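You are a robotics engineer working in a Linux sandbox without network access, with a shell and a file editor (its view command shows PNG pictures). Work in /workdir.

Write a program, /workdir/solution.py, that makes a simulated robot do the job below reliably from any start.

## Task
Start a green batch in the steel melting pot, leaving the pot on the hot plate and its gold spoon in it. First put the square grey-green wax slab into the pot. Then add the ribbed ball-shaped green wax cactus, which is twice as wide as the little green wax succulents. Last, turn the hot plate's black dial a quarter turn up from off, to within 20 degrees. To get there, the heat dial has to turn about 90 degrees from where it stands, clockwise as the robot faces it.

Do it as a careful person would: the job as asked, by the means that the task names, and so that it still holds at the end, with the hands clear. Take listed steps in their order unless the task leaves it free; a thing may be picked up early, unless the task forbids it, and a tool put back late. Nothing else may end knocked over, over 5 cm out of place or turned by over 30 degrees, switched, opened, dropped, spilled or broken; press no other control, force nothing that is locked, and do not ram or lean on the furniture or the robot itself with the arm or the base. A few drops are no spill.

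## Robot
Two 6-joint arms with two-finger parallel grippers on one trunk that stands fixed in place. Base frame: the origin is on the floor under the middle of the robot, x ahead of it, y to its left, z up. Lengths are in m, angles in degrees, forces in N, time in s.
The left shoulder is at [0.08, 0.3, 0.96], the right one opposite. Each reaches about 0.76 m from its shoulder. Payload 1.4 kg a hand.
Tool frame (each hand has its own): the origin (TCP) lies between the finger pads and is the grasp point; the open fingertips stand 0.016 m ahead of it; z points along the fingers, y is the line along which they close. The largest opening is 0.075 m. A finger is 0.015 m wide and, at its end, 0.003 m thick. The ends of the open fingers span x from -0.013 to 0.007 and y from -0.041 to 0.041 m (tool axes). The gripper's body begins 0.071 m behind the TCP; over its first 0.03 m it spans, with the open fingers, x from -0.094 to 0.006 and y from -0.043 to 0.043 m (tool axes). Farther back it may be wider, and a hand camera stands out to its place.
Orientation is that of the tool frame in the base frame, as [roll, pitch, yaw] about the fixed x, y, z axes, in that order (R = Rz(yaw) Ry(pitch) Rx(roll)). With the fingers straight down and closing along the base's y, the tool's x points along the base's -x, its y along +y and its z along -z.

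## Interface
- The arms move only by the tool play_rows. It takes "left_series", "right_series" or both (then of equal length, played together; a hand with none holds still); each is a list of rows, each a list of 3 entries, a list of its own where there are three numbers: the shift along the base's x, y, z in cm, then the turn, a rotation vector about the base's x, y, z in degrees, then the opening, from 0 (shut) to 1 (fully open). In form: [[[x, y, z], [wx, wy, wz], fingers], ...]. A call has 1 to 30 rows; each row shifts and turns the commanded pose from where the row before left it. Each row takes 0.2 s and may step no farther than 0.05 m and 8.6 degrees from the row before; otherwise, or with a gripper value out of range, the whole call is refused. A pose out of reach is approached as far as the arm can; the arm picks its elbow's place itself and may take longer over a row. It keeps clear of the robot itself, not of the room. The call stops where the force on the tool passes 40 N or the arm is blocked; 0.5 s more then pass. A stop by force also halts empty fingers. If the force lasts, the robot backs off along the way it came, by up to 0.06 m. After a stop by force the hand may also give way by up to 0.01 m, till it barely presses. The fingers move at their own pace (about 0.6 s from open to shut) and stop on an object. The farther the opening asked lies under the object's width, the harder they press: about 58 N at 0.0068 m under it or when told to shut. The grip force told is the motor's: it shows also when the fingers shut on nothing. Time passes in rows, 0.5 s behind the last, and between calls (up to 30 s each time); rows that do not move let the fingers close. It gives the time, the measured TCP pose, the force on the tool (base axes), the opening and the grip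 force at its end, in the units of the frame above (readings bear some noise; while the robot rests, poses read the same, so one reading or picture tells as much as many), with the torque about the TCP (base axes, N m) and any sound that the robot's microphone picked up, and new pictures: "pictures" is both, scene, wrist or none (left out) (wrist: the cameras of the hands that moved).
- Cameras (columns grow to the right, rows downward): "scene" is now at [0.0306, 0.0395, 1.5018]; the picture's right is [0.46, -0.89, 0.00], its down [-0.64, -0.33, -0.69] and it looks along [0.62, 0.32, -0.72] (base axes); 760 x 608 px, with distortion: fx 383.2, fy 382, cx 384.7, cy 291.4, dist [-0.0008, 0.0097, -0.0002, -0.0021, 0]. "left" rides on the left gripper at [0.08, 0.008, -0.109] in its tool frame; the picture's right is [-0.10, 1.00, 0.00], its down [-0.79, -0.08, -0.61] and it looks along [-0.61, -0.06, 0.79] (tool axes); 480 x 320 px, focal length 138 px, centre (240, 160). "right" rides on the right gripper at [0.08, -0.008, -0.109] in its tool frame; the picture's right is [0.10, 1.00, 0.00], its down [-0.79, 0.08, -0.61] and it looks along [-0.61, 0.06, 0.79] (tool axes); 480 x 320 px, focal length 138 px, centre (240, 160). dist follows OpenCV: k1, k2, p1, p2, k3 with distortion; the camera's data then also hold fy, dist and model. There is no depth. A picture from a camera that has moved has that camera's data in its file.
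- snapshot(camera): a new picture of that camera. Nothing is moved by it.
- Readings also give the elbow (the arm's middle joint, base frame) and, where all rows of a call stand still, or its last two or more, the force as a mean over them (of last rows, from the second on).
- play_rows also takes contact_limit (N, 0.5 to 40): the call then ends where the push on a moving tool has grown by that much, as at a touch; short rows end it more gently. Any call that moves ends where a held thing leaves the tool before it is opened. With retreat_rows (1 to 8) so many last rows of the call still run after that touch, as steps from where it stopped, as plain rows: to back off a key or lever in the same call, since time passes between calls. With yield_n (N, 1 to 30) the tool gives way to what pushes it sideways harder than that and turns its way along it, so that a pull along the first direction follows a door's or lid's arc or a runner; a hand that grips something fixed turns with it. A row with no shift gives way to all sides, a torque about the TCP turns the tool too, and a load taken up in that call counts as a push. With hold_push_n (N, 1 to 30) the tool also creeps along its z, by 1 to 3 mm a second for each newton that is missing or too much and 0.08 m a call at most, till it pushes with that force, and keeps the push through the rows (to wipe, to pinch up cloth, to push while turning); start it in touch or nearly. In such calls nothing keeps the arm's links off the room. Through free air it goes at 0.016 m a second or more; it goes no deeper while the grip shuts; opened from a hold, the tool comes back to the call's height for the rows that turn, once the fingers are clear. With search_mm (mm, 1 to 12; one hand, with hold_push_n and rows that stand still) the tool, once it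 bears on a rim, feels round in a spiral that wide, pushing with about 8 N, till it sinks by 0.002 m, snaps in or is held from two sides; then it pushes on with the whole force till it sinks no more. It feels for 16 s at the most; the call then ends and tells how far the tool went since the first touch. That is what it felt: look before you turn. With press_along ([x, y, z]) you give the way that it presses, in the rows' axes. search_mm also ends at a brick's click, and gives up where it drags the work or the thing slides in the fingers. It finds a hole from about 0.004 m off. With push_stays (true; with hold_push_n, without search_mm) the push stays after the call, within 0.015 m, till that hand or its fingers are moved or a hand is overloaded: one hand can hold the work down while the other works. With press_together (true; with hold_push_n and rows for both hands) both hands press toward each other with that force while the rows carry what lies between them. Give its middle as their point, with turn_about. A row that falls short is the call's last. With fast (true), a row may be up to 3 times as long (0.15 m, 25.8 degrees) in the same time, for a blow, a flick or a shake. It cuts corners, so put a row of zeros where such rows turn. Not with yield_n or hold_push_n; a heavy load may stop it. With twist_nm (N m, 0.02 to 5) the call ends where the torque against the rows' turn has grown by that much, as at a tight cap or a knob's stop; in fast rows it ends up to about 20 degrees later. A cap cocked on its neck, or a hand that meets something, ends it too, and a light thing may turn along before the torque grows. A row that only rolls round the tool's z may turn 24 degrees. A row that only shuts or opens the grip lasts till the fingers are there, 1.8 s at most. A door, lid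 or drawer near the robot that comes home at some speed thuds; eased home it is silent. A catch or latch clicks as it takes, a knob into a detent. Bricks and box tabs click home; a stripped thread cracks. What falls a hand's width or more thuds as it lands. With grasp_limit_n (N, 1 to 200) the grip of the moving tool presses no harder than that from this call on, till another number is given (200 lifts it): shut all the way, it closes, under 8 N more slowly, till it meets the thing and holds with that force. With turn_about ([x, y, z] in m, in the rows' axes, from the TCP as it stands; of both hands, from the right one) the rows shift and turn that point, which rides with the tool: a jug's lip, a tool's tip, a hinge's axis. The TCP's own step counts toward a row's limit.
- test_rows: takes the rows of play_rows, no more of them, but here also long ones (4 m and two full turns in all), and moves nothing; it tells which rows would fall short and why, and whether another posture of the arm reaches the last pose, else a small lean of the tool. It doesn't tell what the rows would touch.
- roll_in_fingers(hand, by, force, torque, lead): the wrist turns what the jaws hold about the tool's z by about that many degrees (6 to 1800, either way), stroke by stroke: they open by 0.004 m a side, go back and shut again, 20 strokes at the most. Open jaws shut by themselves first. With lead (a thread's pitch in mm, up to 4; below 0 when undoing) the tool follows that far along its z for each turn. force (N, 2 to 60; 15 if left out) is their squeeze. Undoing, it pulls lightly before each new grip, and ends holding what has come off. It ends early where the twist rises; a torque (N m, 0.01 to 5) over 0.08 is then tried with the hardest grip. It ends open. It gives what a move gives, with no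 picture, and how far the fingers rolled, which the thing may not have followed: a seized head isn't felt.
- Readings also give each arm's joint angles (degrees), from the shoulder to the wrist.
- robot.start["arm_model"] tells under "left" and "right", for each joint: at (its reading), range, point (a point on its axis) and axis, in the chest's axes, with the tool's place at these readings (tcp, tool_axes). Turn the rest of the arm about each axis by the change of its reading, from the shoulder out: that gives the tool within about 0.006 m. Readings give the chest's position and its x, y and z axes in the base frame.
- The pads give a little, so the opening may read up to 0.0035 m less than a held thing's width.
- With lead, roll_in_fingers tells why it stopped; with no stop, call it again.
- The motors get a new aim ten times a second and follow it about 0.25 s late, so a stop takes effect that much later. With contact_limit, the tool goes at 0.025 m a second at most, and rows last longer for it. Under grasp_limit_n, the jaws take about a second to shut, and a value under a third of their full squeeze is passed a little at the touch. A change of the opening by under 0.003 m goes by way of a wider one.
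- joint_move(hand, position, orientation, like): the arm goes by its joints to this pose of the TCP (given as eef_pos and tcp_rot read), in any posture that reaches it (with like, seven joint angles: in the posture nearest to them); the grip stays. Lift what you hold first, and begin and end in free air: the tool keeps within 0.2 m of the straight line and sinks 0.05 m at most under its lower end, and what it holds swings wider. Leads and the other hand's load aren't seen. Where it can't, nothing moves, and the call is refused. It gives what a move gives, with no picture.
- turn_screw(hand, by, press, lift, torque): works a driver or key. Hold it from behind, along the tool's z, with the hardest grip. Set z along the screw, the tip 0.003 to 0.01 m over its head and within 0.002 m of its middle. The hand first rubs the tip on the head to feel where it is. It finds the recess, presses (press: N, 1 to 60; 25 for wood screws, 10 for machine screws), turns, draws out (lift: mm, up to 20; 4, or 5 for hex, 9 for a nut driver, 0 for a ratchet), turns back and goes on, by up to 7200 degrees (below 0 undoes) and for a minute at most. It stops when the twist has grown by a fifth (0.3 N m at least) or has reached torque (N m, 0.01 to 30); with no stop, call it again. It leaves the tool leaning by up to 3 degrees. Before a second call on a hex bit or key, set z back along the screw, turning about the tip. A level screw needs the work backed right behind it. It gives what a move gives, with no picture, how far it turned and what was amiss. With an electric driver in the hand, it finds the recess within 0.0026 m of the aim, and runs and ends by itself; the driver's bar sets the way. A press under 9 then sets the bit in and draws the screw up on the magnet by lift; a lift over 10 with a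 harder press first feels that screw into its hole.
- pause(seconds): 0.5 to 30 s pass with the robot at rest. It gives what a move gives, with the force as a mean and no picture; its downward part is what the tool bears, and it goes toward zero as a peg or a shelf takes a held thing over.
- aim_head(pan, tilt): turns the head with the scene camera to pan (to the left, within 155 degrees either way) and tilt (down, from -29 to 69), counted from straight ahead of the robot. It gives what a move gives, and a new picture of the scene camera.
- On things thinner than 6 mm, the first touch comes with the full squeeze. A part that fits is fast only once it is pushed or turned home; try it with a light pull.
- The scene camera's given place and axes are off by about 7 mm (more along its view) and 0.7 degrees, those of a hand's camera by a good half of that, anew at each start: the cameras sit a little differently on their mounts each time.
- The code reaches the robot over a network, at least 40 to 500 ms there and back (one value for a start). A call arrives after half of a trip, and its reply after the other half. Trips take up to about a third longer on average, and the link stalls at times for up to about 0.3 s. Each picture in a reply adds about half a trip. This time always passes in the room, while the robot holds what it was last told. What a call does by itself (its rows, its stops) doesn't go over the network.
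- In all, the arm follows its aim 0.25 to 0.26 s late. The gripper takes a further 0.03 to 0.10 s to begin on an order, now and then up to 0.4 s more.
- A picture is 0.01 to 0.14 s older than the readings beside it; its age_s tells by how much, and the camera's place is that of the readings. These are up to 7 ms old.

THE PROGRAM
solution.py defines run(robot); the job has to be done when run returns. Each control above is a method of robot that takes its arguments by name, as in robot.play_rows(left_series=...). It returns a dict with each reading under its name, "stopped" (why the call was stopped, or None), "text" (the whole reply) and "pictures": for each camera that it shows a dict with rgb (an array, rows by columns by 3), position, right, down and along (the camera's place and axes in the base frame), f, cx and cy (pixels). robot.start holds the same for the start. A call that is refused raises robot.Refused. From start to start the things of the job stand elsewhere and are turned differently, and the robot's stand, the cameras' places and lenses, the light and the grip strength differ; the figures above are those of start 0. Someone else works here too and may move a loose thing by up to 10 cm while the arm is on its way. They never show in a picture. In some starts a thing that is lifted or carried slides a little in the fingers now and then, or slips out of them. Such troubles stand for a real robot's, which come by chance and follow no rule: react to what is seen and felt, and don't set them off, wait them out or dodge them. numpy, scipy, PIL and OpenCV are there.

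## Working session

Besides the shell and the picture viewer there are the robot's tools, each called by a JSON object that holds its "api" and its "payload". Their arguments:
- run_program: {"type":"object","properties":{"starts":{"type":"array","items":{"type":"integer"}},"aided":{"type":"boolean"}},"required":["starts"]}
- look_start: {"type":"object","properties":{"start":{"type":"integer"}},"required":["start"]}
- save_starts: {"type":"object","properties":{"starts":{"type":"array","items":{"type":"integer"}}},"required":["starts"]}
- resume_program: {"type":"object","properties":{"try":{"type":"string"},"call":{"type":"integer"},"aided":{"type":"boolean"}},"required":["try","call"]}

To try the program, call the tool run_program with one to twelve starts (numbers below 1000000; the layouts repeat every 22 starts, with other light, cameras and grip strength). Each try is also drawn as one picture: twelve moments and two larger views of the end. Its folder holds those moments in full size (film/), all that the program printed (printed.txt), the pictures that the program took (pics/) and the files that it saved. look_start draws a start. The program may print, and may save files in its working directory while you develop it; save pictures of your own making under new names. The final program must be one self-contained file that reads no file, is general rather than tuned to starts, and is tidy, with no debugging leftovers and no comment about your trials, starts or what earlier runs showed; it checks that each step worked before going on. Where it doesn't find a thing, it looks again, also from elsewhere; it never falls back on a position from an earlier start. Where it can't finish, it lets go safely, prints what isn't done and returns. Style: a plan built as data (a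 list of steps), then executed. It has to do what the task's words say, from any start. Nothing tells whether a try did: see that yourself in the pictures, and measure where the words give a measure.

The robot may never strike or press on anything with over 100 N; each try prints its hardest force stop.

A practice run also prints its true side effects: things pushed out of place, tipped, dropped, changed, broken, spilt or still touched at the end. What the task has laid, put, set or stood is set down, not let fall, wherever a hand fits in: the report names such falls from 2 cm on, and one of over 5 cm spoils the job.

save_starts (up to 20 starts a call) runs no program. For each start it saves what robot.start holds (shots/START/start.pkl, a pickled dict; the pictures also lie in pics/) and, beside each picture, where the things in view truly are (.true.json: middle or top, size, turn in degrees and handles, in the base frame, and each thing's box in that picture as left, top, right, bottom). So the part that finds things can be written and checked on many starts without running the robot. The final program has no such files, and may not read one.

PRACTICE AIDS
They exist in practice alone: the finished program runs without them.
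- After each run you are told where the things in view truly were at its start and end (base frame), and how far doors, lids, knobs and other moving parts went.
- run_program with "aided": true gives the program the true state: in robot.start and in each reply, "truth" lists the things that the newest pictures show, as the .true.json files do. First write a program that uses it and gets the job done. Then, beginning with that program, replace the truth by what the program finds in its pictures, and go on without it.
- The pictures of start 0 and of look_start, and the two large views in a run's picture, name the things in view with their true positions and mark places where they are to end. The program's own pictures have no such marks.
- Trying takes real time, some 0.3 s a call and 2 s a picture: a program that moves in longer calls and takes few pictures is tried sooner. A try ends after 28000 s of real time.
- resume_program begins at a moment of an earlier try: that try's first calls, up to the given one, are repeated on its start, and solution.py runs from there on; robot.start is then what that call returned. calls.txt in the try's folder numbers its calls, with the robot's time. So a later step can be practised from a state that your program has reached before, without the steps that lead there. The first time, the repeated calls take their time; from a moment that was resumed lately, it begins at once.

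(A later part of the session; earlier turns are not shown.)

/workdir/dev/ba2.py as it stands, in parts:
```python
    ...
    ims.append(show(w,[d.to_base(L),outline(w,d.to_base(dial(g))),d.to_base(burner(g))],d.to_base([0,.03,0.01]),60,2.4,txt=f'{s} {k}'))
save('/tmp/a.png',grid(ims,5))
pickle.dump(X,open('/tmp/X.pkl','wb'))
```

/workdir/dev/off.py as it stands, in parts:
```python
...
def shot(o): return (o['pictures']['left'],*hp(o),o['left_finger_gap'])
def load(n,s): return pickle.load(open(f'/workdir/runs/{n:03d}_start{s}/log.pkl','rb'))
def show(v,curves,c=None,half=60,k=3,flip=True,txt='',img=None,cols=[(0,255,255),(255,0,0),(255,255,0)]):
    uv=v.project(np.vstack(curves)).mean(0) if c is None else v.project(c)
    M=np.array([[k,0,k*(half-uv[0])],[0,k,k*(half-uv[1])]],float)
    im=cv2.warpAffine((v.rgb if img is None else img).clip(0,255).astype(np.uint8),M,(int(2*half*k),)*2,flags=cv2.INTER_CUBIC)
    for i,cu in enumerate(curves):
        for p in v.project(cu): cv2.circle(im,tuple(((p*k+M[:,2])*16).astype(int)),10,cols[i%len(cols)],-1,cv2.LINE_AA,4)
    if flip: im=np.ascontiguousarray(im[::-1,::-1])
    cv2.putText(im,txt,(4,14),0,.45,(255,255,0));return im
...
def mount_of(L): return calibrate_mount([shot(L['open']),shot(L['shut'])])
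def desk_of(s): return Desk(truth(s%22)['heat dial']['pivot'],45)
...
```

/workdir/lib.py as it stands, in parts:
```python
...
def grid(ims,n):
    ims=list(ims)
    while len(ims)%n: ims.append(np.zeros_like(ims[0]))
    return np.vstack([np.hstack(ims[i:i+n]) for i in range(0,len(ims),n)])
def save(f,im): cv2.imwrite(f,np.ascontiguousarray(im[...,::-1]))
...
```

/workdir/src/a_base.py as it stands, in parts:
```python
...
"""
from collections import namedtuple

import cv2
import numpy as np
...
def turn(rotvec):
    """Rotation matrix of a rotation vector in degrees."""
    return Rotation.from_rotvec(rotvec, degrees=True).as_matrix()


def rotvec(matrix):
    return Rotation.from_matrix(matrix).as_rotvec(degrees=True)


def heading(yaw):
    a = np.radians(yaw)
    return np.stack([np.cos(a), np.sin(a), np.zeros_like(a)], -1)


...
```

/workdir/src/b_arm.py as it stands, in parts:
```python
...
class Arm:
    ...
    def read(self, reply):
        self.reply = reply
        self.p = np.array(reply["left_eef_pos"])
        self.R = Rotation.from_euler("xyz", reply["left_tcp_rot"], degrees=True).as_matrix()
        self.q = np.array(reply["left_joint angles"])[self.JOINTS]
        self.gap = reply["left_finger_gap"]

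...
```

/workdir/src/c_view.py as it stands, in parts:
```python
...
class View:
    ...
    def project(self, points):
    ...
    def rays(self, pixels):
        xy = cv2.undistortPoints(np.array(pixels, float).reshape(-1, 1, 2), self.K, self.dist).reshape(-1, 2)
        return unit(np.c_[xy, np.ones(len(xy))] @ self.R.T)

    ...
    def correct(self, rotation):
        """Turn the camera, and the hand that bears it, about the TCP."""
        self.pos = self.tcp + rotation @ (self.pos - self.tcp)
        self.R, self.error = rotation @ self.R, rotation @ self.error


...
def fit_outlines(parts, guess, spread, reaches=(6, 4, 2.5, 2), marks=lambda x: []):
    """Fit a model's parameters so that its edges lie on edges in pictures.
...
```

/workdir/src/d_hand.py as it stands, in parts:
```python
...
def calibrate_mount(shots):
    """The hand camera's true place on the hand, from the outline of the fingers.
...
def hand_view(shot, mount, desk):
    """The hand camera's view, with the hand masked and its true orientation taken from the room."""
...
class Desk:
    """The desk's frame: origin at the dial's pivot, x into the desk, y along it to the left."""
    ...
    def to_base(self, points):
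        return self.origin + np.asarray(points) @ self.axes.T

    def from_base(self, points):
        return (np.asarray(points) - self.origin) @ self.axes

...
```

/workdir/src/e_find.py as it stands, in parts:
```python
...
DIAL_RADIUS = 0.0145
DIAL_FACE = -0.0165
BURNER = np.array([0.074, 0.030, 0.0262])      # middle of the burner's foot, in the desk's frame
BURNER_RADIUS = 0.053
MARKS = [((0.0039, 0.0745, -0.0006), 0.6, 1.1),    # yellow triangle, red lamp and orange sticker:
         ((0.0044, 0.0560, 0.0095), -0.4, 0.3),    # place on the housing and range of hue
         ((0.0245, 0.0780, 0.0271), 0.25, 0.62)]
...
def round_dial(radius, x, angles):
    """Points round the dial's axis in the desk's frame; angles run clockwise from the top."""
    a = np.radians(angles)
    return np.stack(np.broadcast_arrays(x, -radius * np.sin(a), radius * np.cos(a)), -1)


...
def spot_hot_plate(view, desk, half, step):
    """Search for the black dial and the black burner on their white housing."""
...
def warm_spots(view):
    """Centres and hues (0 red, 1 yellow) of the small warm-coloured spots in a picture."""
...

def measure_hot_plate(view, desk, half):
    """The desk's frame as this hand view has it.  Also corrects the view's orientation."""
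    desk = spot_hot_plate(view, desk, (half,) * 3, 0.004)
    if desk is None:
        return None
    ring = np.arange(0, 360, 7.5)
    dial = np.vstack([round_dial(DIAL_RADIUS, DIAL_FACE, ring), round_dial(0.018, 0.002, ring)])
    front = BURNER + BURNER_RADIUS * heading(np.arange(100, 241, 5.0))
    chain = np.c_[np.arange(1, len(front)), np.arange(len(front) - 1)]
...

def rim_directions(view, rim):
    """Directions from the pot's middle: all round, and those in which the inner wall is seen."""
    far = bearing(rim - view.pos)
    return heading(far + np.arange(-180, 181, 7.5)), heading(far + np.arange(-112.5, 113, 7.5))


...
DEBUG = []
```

```bash
cd /workdir; cat dev/off.py dev/mock.py dev/x2.py
```

```text
import sys,glob,pickle;sys.path.insert(0,'/workdir')
for f in sorted(glob.glob('/workdir/src/[a-y]_*.py')): exec(compile(open(f).read(),f,'exec'))
from lib import truth,start,grid,save,bowl
np.set_printoptions(suppress=True,linewidth=200,precision=4)
def hp(o): return np.array(o['left_eef_pos']),Rotation.from_euler('xyz',o['left_tcp_rot'],degrees=True).as_matrix()
def shot(o): return (o['pictures']['left'],*hp(o),o['left_finger_gap'])
def load(n,s): return pickle.load(open(f'/workdir/runs/{n:03d}_start{s}/log.pkl','rb'))
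def show(v,curves,c=None,half=60,k=3,flip=True,txt='',img=None,cols=[(0,255,255),(255,0,0),(255,255,0)]):
    uv=v.project(np.vstack(curves)).mean(0) if c is None else v.project(c)
    M=np.array([[k,0,k*(half-uv[0])],[0,k,k*(half-uv[1])]],float)
    im=cv2.warpAffine((v.rgb if img is None else img).clip(0,255).astype(np.uint8),M,(int(2*half*k),)*2,flags=cv2.INTER_CUBIC)
    for i,cu in enumerate(curves):
        for p in v.project(cu): cv2.circle(im,tuple(((p*k+M[:,2])*16).astype(int)),10,cols[i%len(cols)],-1,cv2.LINE_AA,4)
    if flip: im=np.ascontiguousarray(im[::-1,::-1])
    cv2.putText(im,txt,(4,14),0,.45,(255,255,0));return im
def dense(P,n=6): return np.vstack([np.linspace(a,b,n,endpoint=False) for a,b in zip(P[:-1],P[1:])])
def outline(v,P): e=hull_edges(v,P);return P[e[:,0]]
def mount_of(L): return calibrate_mount([shot(L['open']),shot(L['shut'])])
def desk_of(s): return Desk(truth(s%22)['heat dial']['pivot'],45)
class Dummy:
    def __init__(s,st): s.start=st
def joint_errors(arm,o,dp,dw):
    q=np.array(o['left_joint angles'])[Arm.JOINTS];t,Q,P,A=arm.forward(q)
    J=np.vstack([np.cross(A,t-P).T*np.pi/180/.002,A.T/.3]);return q,np.linalg.solve(J.T@J+np.eye(6)/2**2,J.T@np.r_[dp/.002,dw/.3])
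def ortho(v,c,yaw,ur,vr,k):
    A=turn([0,0,yaw]);U,V=np.meshgrid(np.arange(*ur,1/k),-np.arange(*vr,1/k));P=np.array(c)+U[...,None]*A[:,0]+V[...,None]*A[:,1]
    uv=v.project(P).astype(np.float32);im=cv2.remap(v.rgb,uv[...,0],uv[...,1],cv2.INTER_CUBIC).clip(0,255).astype(np.uint8)
    m=(np.abs((U+.01)%.02-.01)<.6/k)&(np.abs((V+.01)%.02-.01)<.6/k);im[ndimage.binary_dilation(m)]=(0,255,255);return im
def unwrap_img(v,dd,r=.0155,a0=-170,a1=60,k=3):
    a=np.arange(a0,a1,1/k);x=np.arange(.004,-.019,-.00027/k*1.5);P=dd.to_base(round_dial(r,x[:,None],a[None]))
    uv=v.project(P).astype(np.float32);im=(cv2.remap(v.rgb,uv[...,0],uv[...,1],cv2.INTER_CUBIC)*1.8).clip(0,255).astype(np.uint8)
    for t in range(-150,a1,50): im[:8,int((t-a0)*k)]=(255,0,0)
    for t in (0,-.005,-.01,-.015): im[np.abs(x-t).argmin(),:10]=(255,0,0)
    return im
import sys,pickle,numpy as np,json
sys.path.insert(0,'/workdir');import lib
from scipy.spatial.transform import Rotation as Rot
import runpy,os
G=runpy.run_path('/workdir/solution.py')
class Robot:
    class Refused(Exception): pass
    def __init__(s,n):
        s.start=lib.start(n);s.start['truth']=list(lib.truth(n).values());s.o=dict(s.start);s.o['stopped']=None
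        s.arm=G['Arm'](s);s.p=s.arm.p;s.R=s.arm.R;s.q=s.arm.q;s.n=0
    def play_rows(s,left_series,**k):
        assert len(left_series)<=30
        for d,w,g in left_series:
            assert np.linalg.norm(d)<=5 and np.linalg.norm(w)<=8.6
            s.p=s.p+np.array(d)/100;s.R=Rot.from_rotvec(w,degrees=True).as_matrix()@s.R
        s.q,e=s.arm.inverse(s.p,s.R,s.q);s.n+=1
        if e>.004: print('miss',e,s.p)
        s.o=dict(s.o,left_eef_pos=s.p.tolist(),left_tcp_rot=Rot.from_matrix(s.R).as_euler('xyz',degrees=True).tolist());s.o['left_joint angles']=np.insert(s.q,2,0).tolist();return s.o
    def snapshot(s,**k): return s.o
    def aim_head(s,**k): return s.o
    def pause(s,**k): return s.o
os.chdir('/tmp')
for n in map(int,sys.argv[1:]):
    r=Robot(n);G['run'](r);print(n,'ok',r.n)
import pickle
def roll_axes(A,al,ga):
    n=np.array([0,-np.sin(np.radians(al)),np.cos(np.radians(al))]);t=np.cross([1,0,0],n)
    z=np.cos(np.radians(ga))*t+np.sin(np.radians(ga))*np.array([1,0,0])
    return A@np.stack([-n,np.cross(z,-n),z],1),A@n,A@t
def run(robot):
  J=Job(robot);J.tag='cal';arm=J.arm
  try:
    J.calibrate();J.survey();arm.grip=0
    J.go(np.array([.37,.3,.99]),tool_axes(0,30))
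    J.tag='dial0';J.go(J.desk.to_base([-.09,.02,.14]),tool_axes(15,45))
    def see(h):
        v=J.look();d=measure_hot_plate(v,J.desk,h);J.error=v.error
        print(J.tag,((d.origin-J.desk.origin)*1e3).round(1),rotvec(v.error).round(1),end=' ');J.desk=d
        o=robot.snapshot(camera='left');print([t['now'] for t in o['truth'] if t['name']=='heat dial'],arm.reply['left_ft_force'])
    see(.04)
    R,n,t=roll_axes(J.desk.axes,40,32)
    def at(lift,L,x=-.0055): return J.desk.to_base([x,0,0])+(DIAL_RADIUS+lift)*n+L*t-R@[UNDERSIDE,0,TIP]
    J.tag='dial1';J.go(at(.03,.003,-.03)+.025*UP,R);see(.016)
    J.tag='dial2';J.go(at(.012,.003)+.012*UP,R,straight=True,speed=.05,exact=True);see(.008)
    for pen in (.002,.004,.006):
        J.go(at(.005,.003),R,straight=True,speed=.05,exact=True)
        J.go(at(-pen,.003),R,straight=True,speed=.02);e0=arm.p-at(0,.003);f0=np.array(arm.reply['left_ft_force'])
        J.go(at(-pen,.012),R,straight=True,speed=.012);e1=arm.p-at(0,.003);f1=np.array(arm.reply['left_ft_force'])
        B=np.array([J.desk.axes[:,0],n,t]);print(pen,(B@e0*1e3).round(1),(B@f0).round(1),(B@e1*1e3).round(1),(B@f1).round(1))
        J.tag='end';J.shot()
        J.go(at(.01,.012),R,straight=True,speed=.03,rest=0)
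        J.tag='up';J.go(at(.012,.003)+.012*UP,R,straight=True,speed=.05,exact=True);see(.008)
    J.go(at(.03,.003,-.03)+.025*UP,R);J.tag='dial1';see(.01)
    J.go(J.desk.to_base([-.09,.02,.14]),tool_axes(15,45))
  finally: pickle.dump(LOG,open('log.pkl','wb'))
```

```bash
cd /workdir; ls runs/010_start1 runs/010_start1/pics; cat runs/010_start1/printed.txt; cat lib.py
```

```text
runs/010_start1:
calls.txt
film
film.png
log.pkl
pics
printed.txt
solution.py

runs/010_start1/pics:
000_left.json
000_left.png
000_right.json
000_right.png
000_scene.json
000_scene.png
005_left.json
005_left.png
007_left.json
007_left.png
008_scene.json
008_scene.png
012_left.json
012_left.png
013_left.json
013_left.png
015_left.json
015_left.png
017_left.json
017_left.png
024_left.json
024_left.png
025_left.json
025_left.png
035_left.json
035_left.png
043_left.json
043_left.png
045_left.json
045_left.png
051_left.json
051_left.png
059_left.json
059_left.png
dial0 [ 2.8  3.1 -4.4] [-1.7 -0.5  1.1] [0.0] [-7.4, 5.5, -1.1]
dial1 [22.4  5.5 -5.1] [-0.7 -0.8  0.2] [0.0] [3.6, -2.8, 1.3]
dial2 [-20.1  -6.4   4.9] [-1.1 -1.7  0.1] [0.0] [-0.3, -0.1, 2.7]
0.002 [ 0.8  1.4 -0.2] [1.  2.5 3.6] [-0.8  2.4  7.5] [-2.3 -1.3 -5.4]
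up [-0.2  6.4 -1.4] [-2.5 -1.5  1.3] [9.1] [0.0, -0.3, -1.7]
0.004 [ 0.3  4.9 -0.3] [-0.4  3.3 -0.4] [0.4 5.5 6.3] [-1.  -1.3 -4.8]
Traceback (most recent call last):
  File "solution.py", line 873, in run
    J.tag='up';J.go(at(.012,.003)+.012*UP,R,straight=True,speed=.05,exact=True);see(.008)
                                                                                ~~~^^^^^^
  File "solution.py", line 859, in see
    print(J.tag,((d.origin-J.desk.origin)*1e3).round(1),rotvec(v.error).round(1),end=' ');J.desk=d
                  ^^^^^^^^
AttributeError: 'NoneType' object has no attribute 'origin'
import json,pickle,numpy as np,cv2
def truth(s):
    T={}
    for c in ['scene','left','right']:
        for t in json.load(open(f'/workdir/shots/{s}/pics/000_{c}.true.json'))['things']:
            T[t['name']]=t
    return T
def start(s): return pickle.load(open(f'/workdir/shots/{s}/start.pkl','rb'))
def proj(p,X):
    X=np.atleast_2d(np.array(X,float))-np.array(p['position'])
    x=X@np.array(p['right']);y=X@np.array(p['down']);z=X@np.array(p['along'])
    x=x/z;y=y/z
    if 'dist' in p:
        k1,k2,p1,p2,k3=p['dist'];r=x*x+y*y;g=1+k1*r+k2*r*r+k3*r**3
        x,y=x*g+2*p1*x*y+p2*(r+2*x*x),y*g+p1*(r+2*y*y)+2*p2*x*y
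    return np.stack([p['cx']+p['f']*x,p['cy']+p.get('fy',p['f'])*y],1)
def crop(p,X,h=60,k=5):
    u,v=proj(p,X)[0]
    M=np.array([[k,0,k*(h-u)],[0,k,k*(h-v)]],float)
    return cv2.warpAffine(p['rgb'],M,(2*h*k,2*h*k),flags=cv2.INTER_CUBIC)
def grid(ims,n):
    ims=list(ims)
    while len(ims)%n: ims.append(np.zeros_like(ims[0]))
    return np.vstack([np.hstack(ims[i:i+n]) for i in range(0,len(ims),n)])
def save(f,im): cv2.imwrite(f,np.ascontiguousarray(im[...,::-1]))
def loadpic(f):
    p=json.load(open(f.replace('.png','.json')))
    p={k:(np.array(v) if isinstance(v,list) else v) for k,v in p.items()}
    p['rgb']=cv2.imread(f)[...,::-1].copy()
    return p
def ring(c,r,n=60,ax=None):
    a=np.linspace(0,2*np.pi,n)
    if ax is None: e1,e2=np.array([1.,0,0]),np.array([0,1.,0])
    else: e2=np.array([0,0,1.]);e1=np.cross(e2,ax)
    return np.array(c)+r*(np.outer(np.cos(a),e1)+np.outer(np.sin(a),e2))
def rect(t,z=None):
    a=np.radians(t['yaw']);e1=np.array([np.cos(a),np.sin(a),0]);e2=np.array([-e1[1],e1[0],0]);c=np.array(t['centre']);c[2]=t['foot_top_z'][1] if z is None else z
    return np.array([c+i*e1*t['size'][0]/2+j*e2*t['size'][1]/2 for i,j in [(1,1),(1,-1),(-1,-1),(-1,1),(1,1)]])
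def overlay(p,curves,k=2,col=(0,255,255)):
    im=cv2.resize(p['rgb'],None,fx=k,fy=k,interpolation=cv2.INTER_CUBIC)
    for c in curves:
        if ((np.array(c)-p['position'])@p['along']).min()<0.01: continue
        cv2.polylines(im,[(((proj(p,c)+.5)*k-.5)*16).astype(np.int32)],False,col,1,cv2.LINE_AA,4)
    return im
def bowl(t):
    a=np.radians(t['yaw']);return np.array(t['centre'])+0.0415*np.array([np.cos(a),np.sin(a),0])
def truecurves(T):
    b=bowl(T['steel melting pot']);b[2]=.882
    d=T['heat dial'];ax=np.array([.7071,.7071,0])
    c=[ring(b,.057),ring(np.array(d['pivot'])-.012*ax,.0175,ax=ax),rect(T['grey-green wax slab']),ring(T['green wax cactus']['centre'],.026)]
    if 'pink heart mould' in T: c.append(rect(T['pink heart mould']))
    return c
```

View /workdir/start0/pics/000_scene.png

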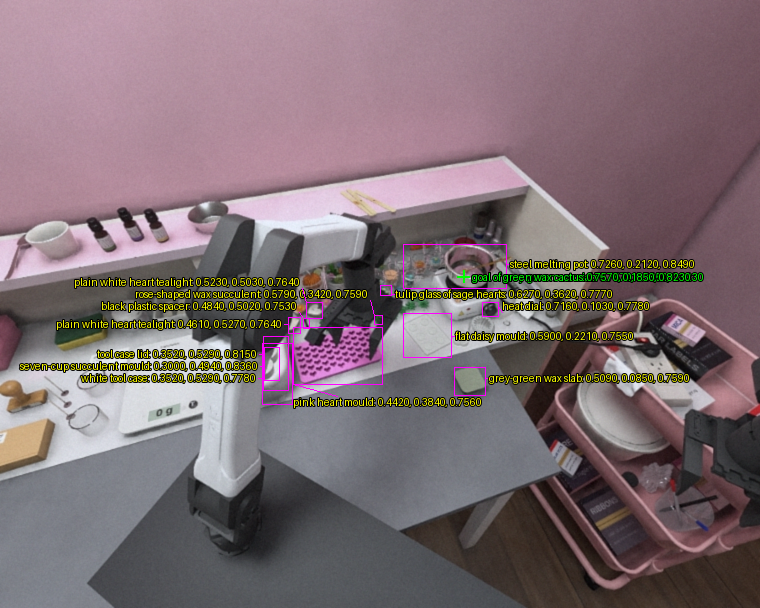

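```bash
cd /workdir; cat > /tmp/a.py <<'E'
exec(open('/workdir/dev/off.py').read())
L=load(10,1)
print([t for t,_ in L])
ims=[]
for t,o in L:
    if 'left' in o['pictures'] and t!='cal':
        im=o['pictures']['left']['rgb'][::-1,::-1].copy()
        im=cv2.resize(im,None,fx=1.3,fy=1.3,interpolation=cv2.INTER_CUBIC)
        cv2.putText(im,t,(4,14),0,.5,(255,255,0));ims.append(im)
save('/tmp/a.png',grid(ims,3))
E
python3 /tmp/a.py
```

```text
['cal', 'cal', 'scene', 'dial0', 'dial1', 'dial2', 'end', 'up', 'end', 'up']
```

View /tmp/a.png

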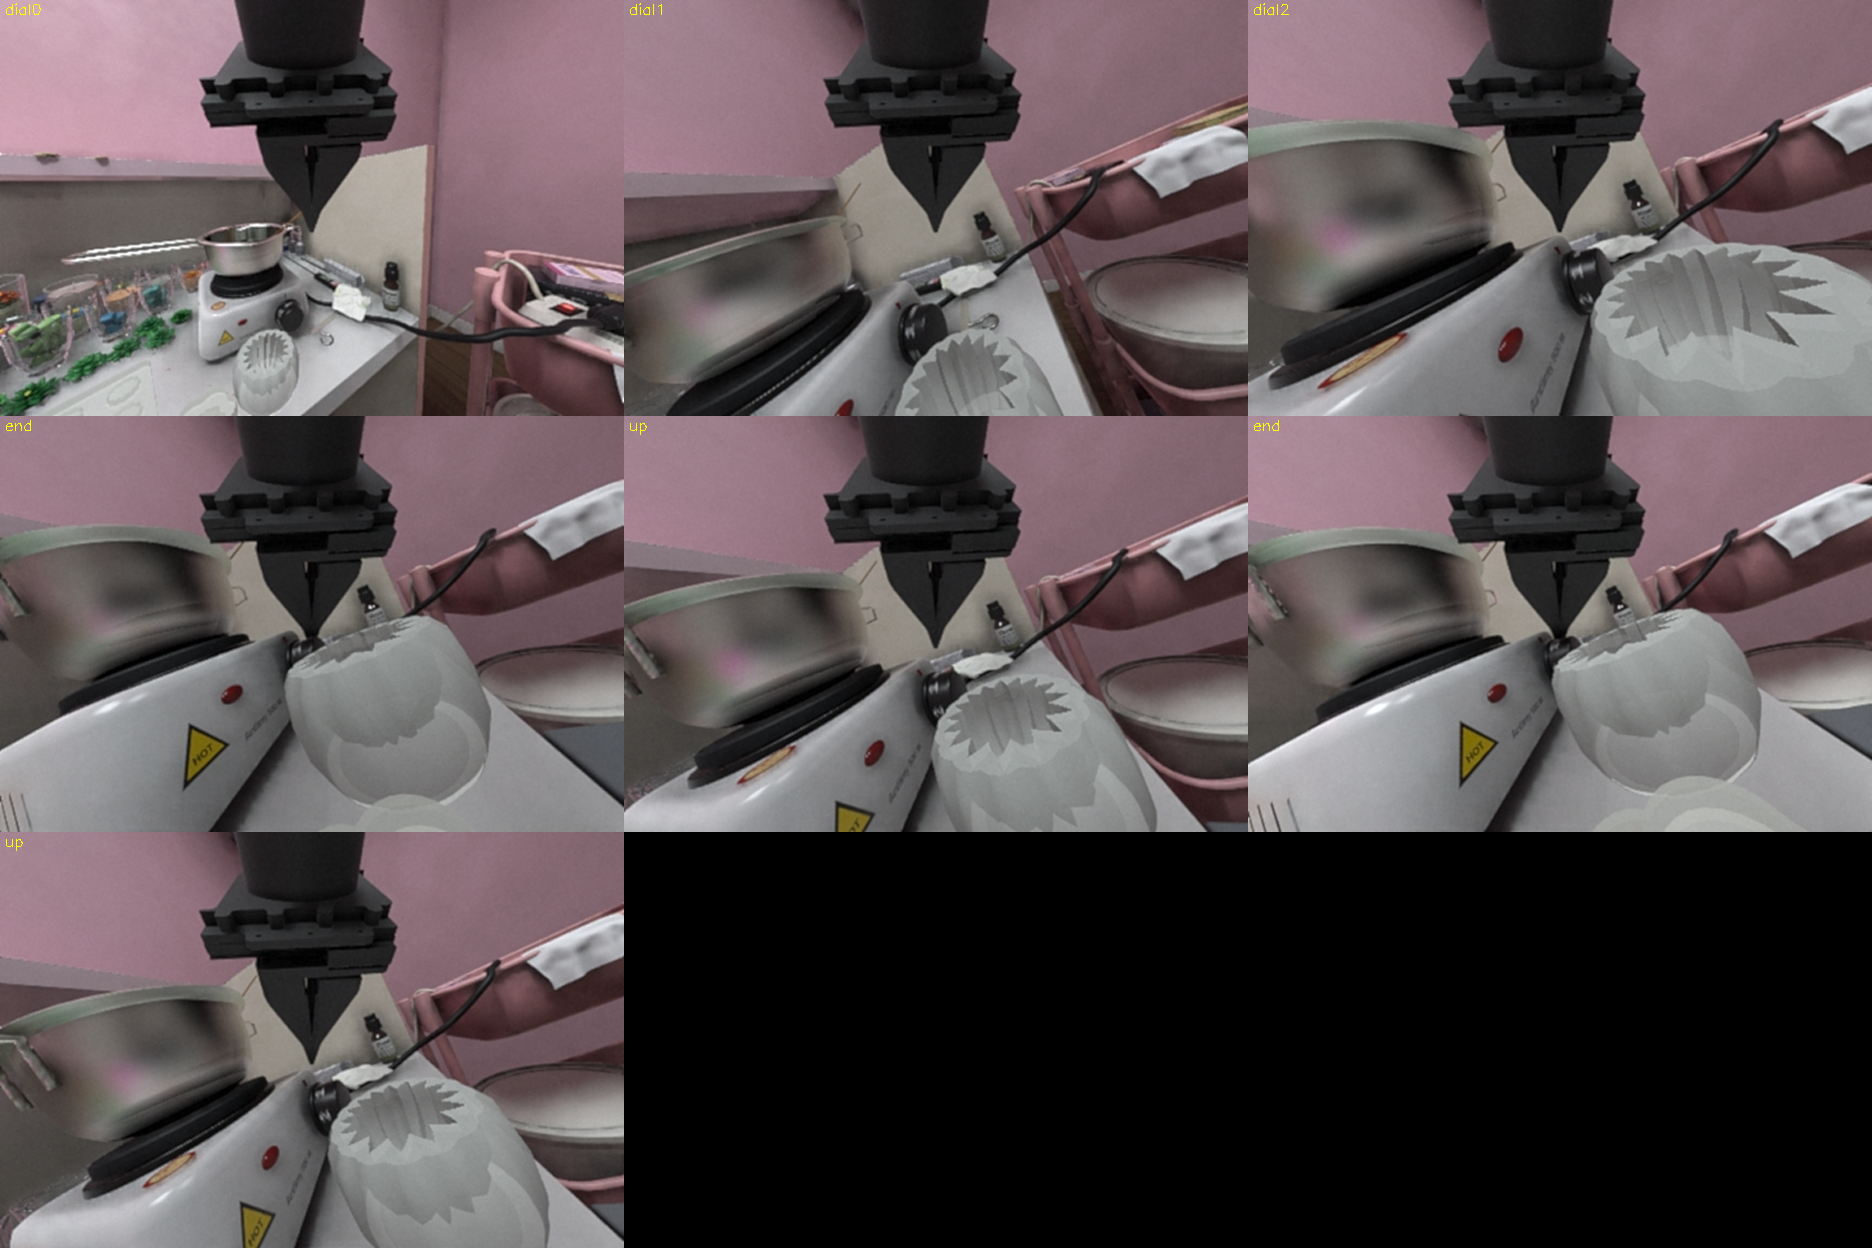

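```bash
cd /workdir; cat dev/t5.py; cat > /tmp/a.py <<'E'
exec(open('/workdir/dev/off.py').read())
L=load(10,1)
m=calibrate_mount([shot(L[0][1]),shot(L[1][1])])
d=desk_of(1);ims=[]
ring=np.arange(0,360,7.5)
for t,o in L[3:]:
    v=hand_view(shot(o),m,d);e0=rotvec(v.error)
    s=spot_hot_plate(v,d,(.02,)*3,.004)
    v0=hand_view(shot(o),m,d)
    dd=measure_hot_plate(v,d,.02)
    print(t,e0.round(1),rotvec(v.error).round(1),None if s is None else (s.origin-d.origin)*1e3,None if dd is None else (dd.origin-d.origin)*1e3,np.array(o['left_joint angles']))
    if dd is None: dd=d
    cur=[dd.to_base(np.vstack([round_dial(DIAL_RADIUS,DIAL_FACE,ring),round_dial(.018,.002,ring)])),dd.to_base(BURNER+BURNER_RADIUS*heading(np.arange(100,241,2.))),dd.to_base([k[0] for k in MARKS]+[(0.0045,0,0.022)])]
    ims.append(show(v,cur,c=dd.to_base([0,.035,0]),half=110,k=2.2,txt=t))
save('/tmp/a.png',grid(ims,4))
E
python3 /tmp/a.py
```

```text
exec(open('dev/env.py').read());exec(open('dev/geo.py').read())
H,nf=hand_points(0)
def clear(P,pot,yaw):
    h=-np.array([np.cos(yaw),np.sin(yaw),0]);c=np.r_[pot[:2],.877]
    d={'t':P[:,2]-.762,'h':np.maximum(-(P[:,0]+.002-(P[:,2]-.757)*.2),box(P,[-.003,-.035,.7],[.14,.095,.805]))+.006*(np.arange(len(P))<40),
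     'm':cyl(P,[-.051,.045],.0305-.01,.788-.01)-.01,'p':np.minimum(cyl(P,pot,.062,.882),seg(P,c,c+.16*h)-.018),'w':box(P,[-.06,-.12,.7],[0,-.055,.785])}
    k=min(d,key=lambda k:d[k].min());return d[k].min(),k
for s in [0,3,4,1,14,16,17]:
    T=truth(s);piv=np.array(T['heat dial']['pivot']);arm=Arm(start(s),'left');o=piv*[1,1,0]
    pot=A45.T@(bowl(T['steel melting pot'])-o);yaw=np.radians(T['steel melting pot']['yaw']-45)
    print('start',s,piv,pot); print('gamma',' '.join(f'{p:8d}' for p in range(10,71,10)))
    for al in (25,30,35,40,45,55):
        row=[];n=np.array([0,-np.sin(np.radians(al)),np.cos(np.radians(al))]);t=np.cross([1,0,0],n)
        for ga in range(10,71,10):
            z=np.cos(np.radians(ga))*t+np.sin(np.radians(ga))*np.array([1,0,0]);Rl=np.stack([-n,np.cross(z,-n),z],1);cs=[];ok=True
            for Lx,lift in [(.002,.01),(.002,0),(.017,0)]:
                tip=np.array([-.008,0,.778])+(.016+lift)*n+Lx*t;pl=tip-Rl@[.007,0,.016]
                cs.append(clear(H@Rl.T+pl,pot,yaw));q2,e=arm.ik(A45@pl+o,A45@Rl,[20,60,50,20,90,0]);ok&=e<3e-4 and q2[2]>22 and q2[3]<85
            c,k=min(cs);row.append(f"{c*1000:3.0f}{k}{'*' if ok else ' '}{q2[2]:3.0f}")
        print('al',al,' '.join(row))
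dial0 [-1.4 -0.4  1.1] [-1.6 -0.5  1.1] [ 22.  22. -18.] [ 1.6657  0.3415 -3.4609] [ 30.2  33.9   0.   81.4  29.2 120.   35.7]
dial1 [-1.2 -0.5  0.2] [-1.4 -0.6  0.3] [18.  0. -6.] [ 4.8217 -0.0781 -3.2377] [ 25.6  44.2   0.   91.9 -10.4 106.3 -14.4]
dial2 [-3.4 -4.6  2.2] [-1.3 -1.7  1.6] [ 20.   8. -14.] [15.9043  6.5395 -7.1624] [ 20.6  51.5   0.   86.7 -14.1 102.4 -16.1]
end [-1.8  1.1  2.9] [-2.9  0.5  2.9] [24.  6. -2.] [-3.6322 -5.563  -3.8447] [ 22.2  51.3   0.   92.1 -17.5 103.7 -15.2]
up [-0.9 -0.8  0.8] [-1.1 -1.   0.5] [ 24.  10. -12.] [ 4.4939 -0.2502 -3.0716] [ 22.3  48.2   0.   90.9 -13.2 104.1 -15.4]
end [-1.  -2.1 -0.3] [-1.7 -1.8 -0.3] [14.  8. -2.] [14.8789  7.5012 -2.2179] [ 21.5  50.7   0.   93.7 -19.8 102.7 -17.6]
up [-1.1 -0.9  0.7] [-1.2 -1.1  0.6] [ 24.   6. -14.] [ 3.9291 -1.9252 -3.6643] [ 21.7  48.1   0.   91.8 -14.  103.4 -17.3]
```

View /tmp/a.png

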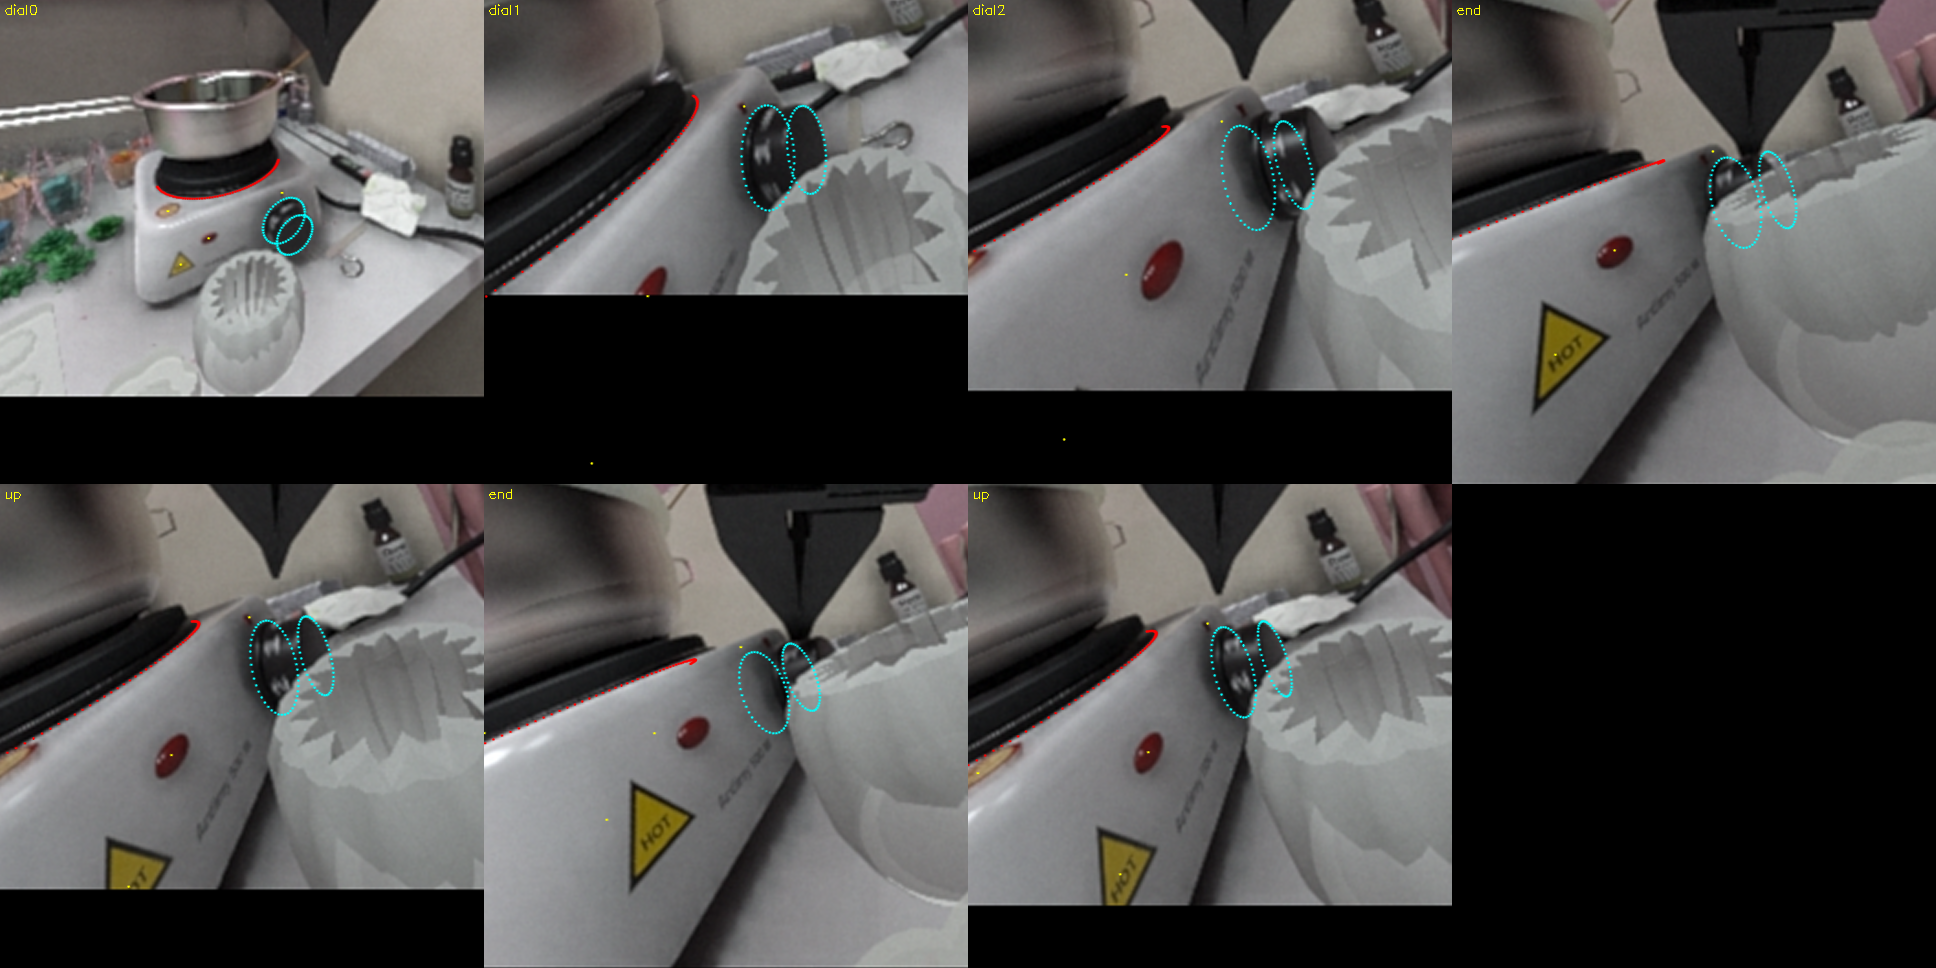

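```bash
cd /workdir; python3 - <<'E'
s=open('src/e_find.py').read()
a=s.index('def measure_hot_plate');b=s.index('def rim_directions')
new='''def fit_hot_plate(view, desk, spots):
    """Fit dial, burner and marks, starting from this desk.  Gives the fit and its merit."""
    ring = np.arange(0, 360, 7.5)
    dial = np.vstack([round_dial(DIAL_RADIUS, DIAL_FACE, ring), round_dial(0.018, 0.002, ring)])
    front = BURNER + BURNER_RADIUS * heading(np.arange(100, 241, 5.0))
    chain = np.c_[np.arange(1, len(front)), np.arange(len(front) - 1)]
    seen = []
    for (place, _, _), pixels in zip(MARKS, spots):
        away = np.linalg.norm(pixels - view.project(desk.to_base(place)), axis=1)
        if away.min(initial=99) < 0.008 * view.K[0, 0] / np.linalg.norm(desk.to_base(place) - view.pos):
            seen.append((place, pixels[away.argmin()]))

    def placed(points):
        return lambda x: desk.origin + x[:3] + np.asarray(points) @ (turn(x[3:]) @ desk.axes).T

    def marks(x):
        return np.ravel([view.project(placed(place)(x)) - pixel for place, pixel in seen])

    fit = fit_outlines([(view, -view.grey, placed(dial), None), (view, -view.grey, placed(front), chain)],
                       np.zeros(6), [0.01] * 3 + [0.7] * 3, (5, 3, 2), marks=marks)
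    hits = np.sum(np.linalg.norm(np.reshape(marks(fit.x), (-1, 2)), axis=1) < 2)
    return np.r_[desk.origin + fit.x[:3], fit.x[3:]], fit.agreement + 0.15 * hits


def measure_hot_plate(view, desk, half):
    """The desk's frame as this hand view has it.  Also corrects the view's orientation."""
    warm = warm_spots(view)
    spots = [warm[(warm[:, 2] > low) & (warm[:, 2] < high), :2] for _, low, high in MARKS]
    sightings = [(i, np.eye(3) - np.outer(ray, ray), view.pos - desk.to_base(MARKS[i][0]))
                 for i, pixels in enumerate(spots) if len(pixels) for ray in view.rays(pixels)]
    offsets = [np.zeros(3)]
    for (i, A, a), (j, B, b) in combinations(sightings, 2):
        if i != j:
            offset, miss = np.linalg.lstsq(np.vstack([A, B]), np.r_[A @ a, B @ b], rcond=None)[:2]
            offsets += [offset] if miss.sum() < 0.002 ** 2 and np.abs(offset).max() < 1.5 * half else []
    guesses = [Desk(desk.origin + offset, desk.yaw) for offset in offsets[:4]]
    if len(guesses) == 1:
        guesses += [spot_hot_plate(view, desk, (half,) * 3, 0.004) or desk]
    x, merit = max((fit_hot_plate(view, guess, spots) for guess in guesses),
                   key=lambda fit: fit[1] - 0.1 * np.linalg.norm(fit[0][:3] - desk.origin) / half)
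    DEBUG.append((len(guesses), round(float(merit), 2)))
    if merit < 0.55:
        return None
    back = turn(-x[3:])
    view.correct(back)
    return Desk(view.tcp + back @ (x[:3] - view.tcp), desk.yaw)


'''
open('src/e_find.py','w').write(s[:a]+new+s[b:])
s=open('src/a_base.py').read()
s=s.replace("from collections import namedtuple\n","from collections import namedtuple\nfrom itertools import combinations\n")
open('src/a_base.py','w').write(s)
E
cat > /tmp/a.py <<'E'
exec(open('/workdir/dev/off.py').read())
import time
L=load(10,1)
m=calibrate_mount([shot(L[0][1]),shot(L[1][1])])
d0=d=desk_of(1);ims=[]
ring=np.arange(0,360,7.5)
for t,o in L[3:]:
    v=hand_view(shot(o),m,d);e0=rotvec(v.error);t0=time.time()
    dd=measure_hot_plate(v,d,.015)
    print(t,e0.round(1),rotvec(v.error).round(1),None if dd is None else d0.from_base(dd.origin)*1e3,DEBUG[-1],round(time.time()-t0,2))
    if dd is None: dd=d
    d=dd
    cur=[dd.to_base(np.vstack([round_dial(DIAL_RADIUS,DIAL_FACE,ring),round_dial(.018,.002,ring)])),dd.to_base(BURNER+BURNER_RADIUS*heading(np.arange(100,241,2.))),dd.to_base([k[0] for k in MARKS]+[(0.0045,0,0.022)])]
    ims.append(show(v,cur,c=dd.to_base([0,.02,0]),half=70,k=3.3,txt=t))
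save('/tmp/a.png',grid(ims,4))
for s in (0,4,14,17):
    L=load(9,s);m=mount_of(L);d0=desk_of(s)
    for k in ('dial0','dial1','dial2','pot0','pot1'):
        v=hand_view(shot(L[k]),m,d0);dd=measure_hot_plate(v,d0,.03)
        print(s,k,rotvec(v.error).round(1),None if dd is None else (d0.from_base(dd.origin)*1e3).round(1),DEBUG[-1])
E
python3 /tmp/a.py
```

```text
dial0 [-1.4 -0.4  1.1] [-1.6 -0.5  1.1] [ 0.7656 -0.6661 -2.8433] (4, 1.37) 0.17
dial1 [-1.2 -0.6  0.2] [-1.4 -0.6  0.3] [ 3.3937 -3.483  -3.2184] (2, 0.89) 0.14
dial2 [-3.4 -4.6  2.2] [-1.1 -1.7  0.1] [ 3.7277 -3.4605 -4.503 ] (2, 1.13) 0.11
end [-1.8  1.1  2.9] [-3.   2.2  1.3] [-1.8457 -3.8798 -3.4139] (2, 1.05) 0.13
up [-0.9 -0.8  0.8] [-1.1 -1.   0.5] [ 2.9552 -3.3355 -3.0686] (2, 1.13) 0.12
end [-1.  -2.1 -0.3] [-2.4 -0.3 -1.4] [ 0.6971 -1.9724 -3.8109] (2, 1.12) 0.14
up [-1.1 -0.9  0.7] [-1.2 -1.1  0.6] [ 1.4083 -4.1309 -3.6533] (2, 1.13) 0.13
0 dial0 [-0.1  2.  -1.4] [-4.9 -4.9  6.9] (4, 1.34)
0 dial1 [ 0.3  1.4 -1.5] [-9.4 -5.1  7.2] (2, 1.11)
0 dial2 [ 0.6  1.8 -1.2] [-7.9 -2.7  8.3] (4, 1.12)
0 pot0 [-0.6  1.4 -0. ] None (2, 0.0)
0 pot1 [-0.9  1.2 -0.2] None (2, 0.46)
4 dial0 [-0.7  1.4  3. ] [-10.   -4.3   9.8] (4, 1.41)
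4 dial1 [-1.2  0.9  1.4] [-5.8 -3.7 11.2] (2, 1.11)
4 dial2 [-1.2  2.   3.1] [-7.7 -3.3 12. ] (4, 1.22)
4 pot0 [-1.9  4.4  4.6] None (2, 0.0)
4 pot1 [-1.5  4.3  2.2] None (2, 0.0)
14 dial0 [ 0.7 -1.  -0.9] [ 1.8 -2.8 -0.3] (4, 1.36)
14 dial1 [ 1.  -1.4 -0.5] [-0.  -3.4 -1.9] (2, 1.14)
14 dial2 [ 0.9 -1.4 -0.5] [ 1.6 -2.9 -2.2] (4, 1.2)
14 pot0 [-0.  -1.1 -1.3] [ 0.8 -0.7  1. ] (2, 0.76)
14 pot1 [ 0.1 -0.2 -0.7] [-0.2  0.7  0.6] (2, 0.87)
17 dial0 [ 0.6 -3.8 -2.8] [  5.7  -5.3 -15.5] (4, 1.38)
17 dial1 [ 1.3 -4.4 -1.9] [  6.6  -7.9 -20. ] (2, 1.03)
17 dial2 [ 1.7 -4.8 -2.3] [  8.3  -6.6 -19.8] (2, 1.06)
17 pot0 [ 1.6 -4.2 -3.5] [ 2.1 -3.4  3.5] (2, 1.0)
17 pot1 [ 2.2 -4.6 -2.5] None (2, 0.0)
```

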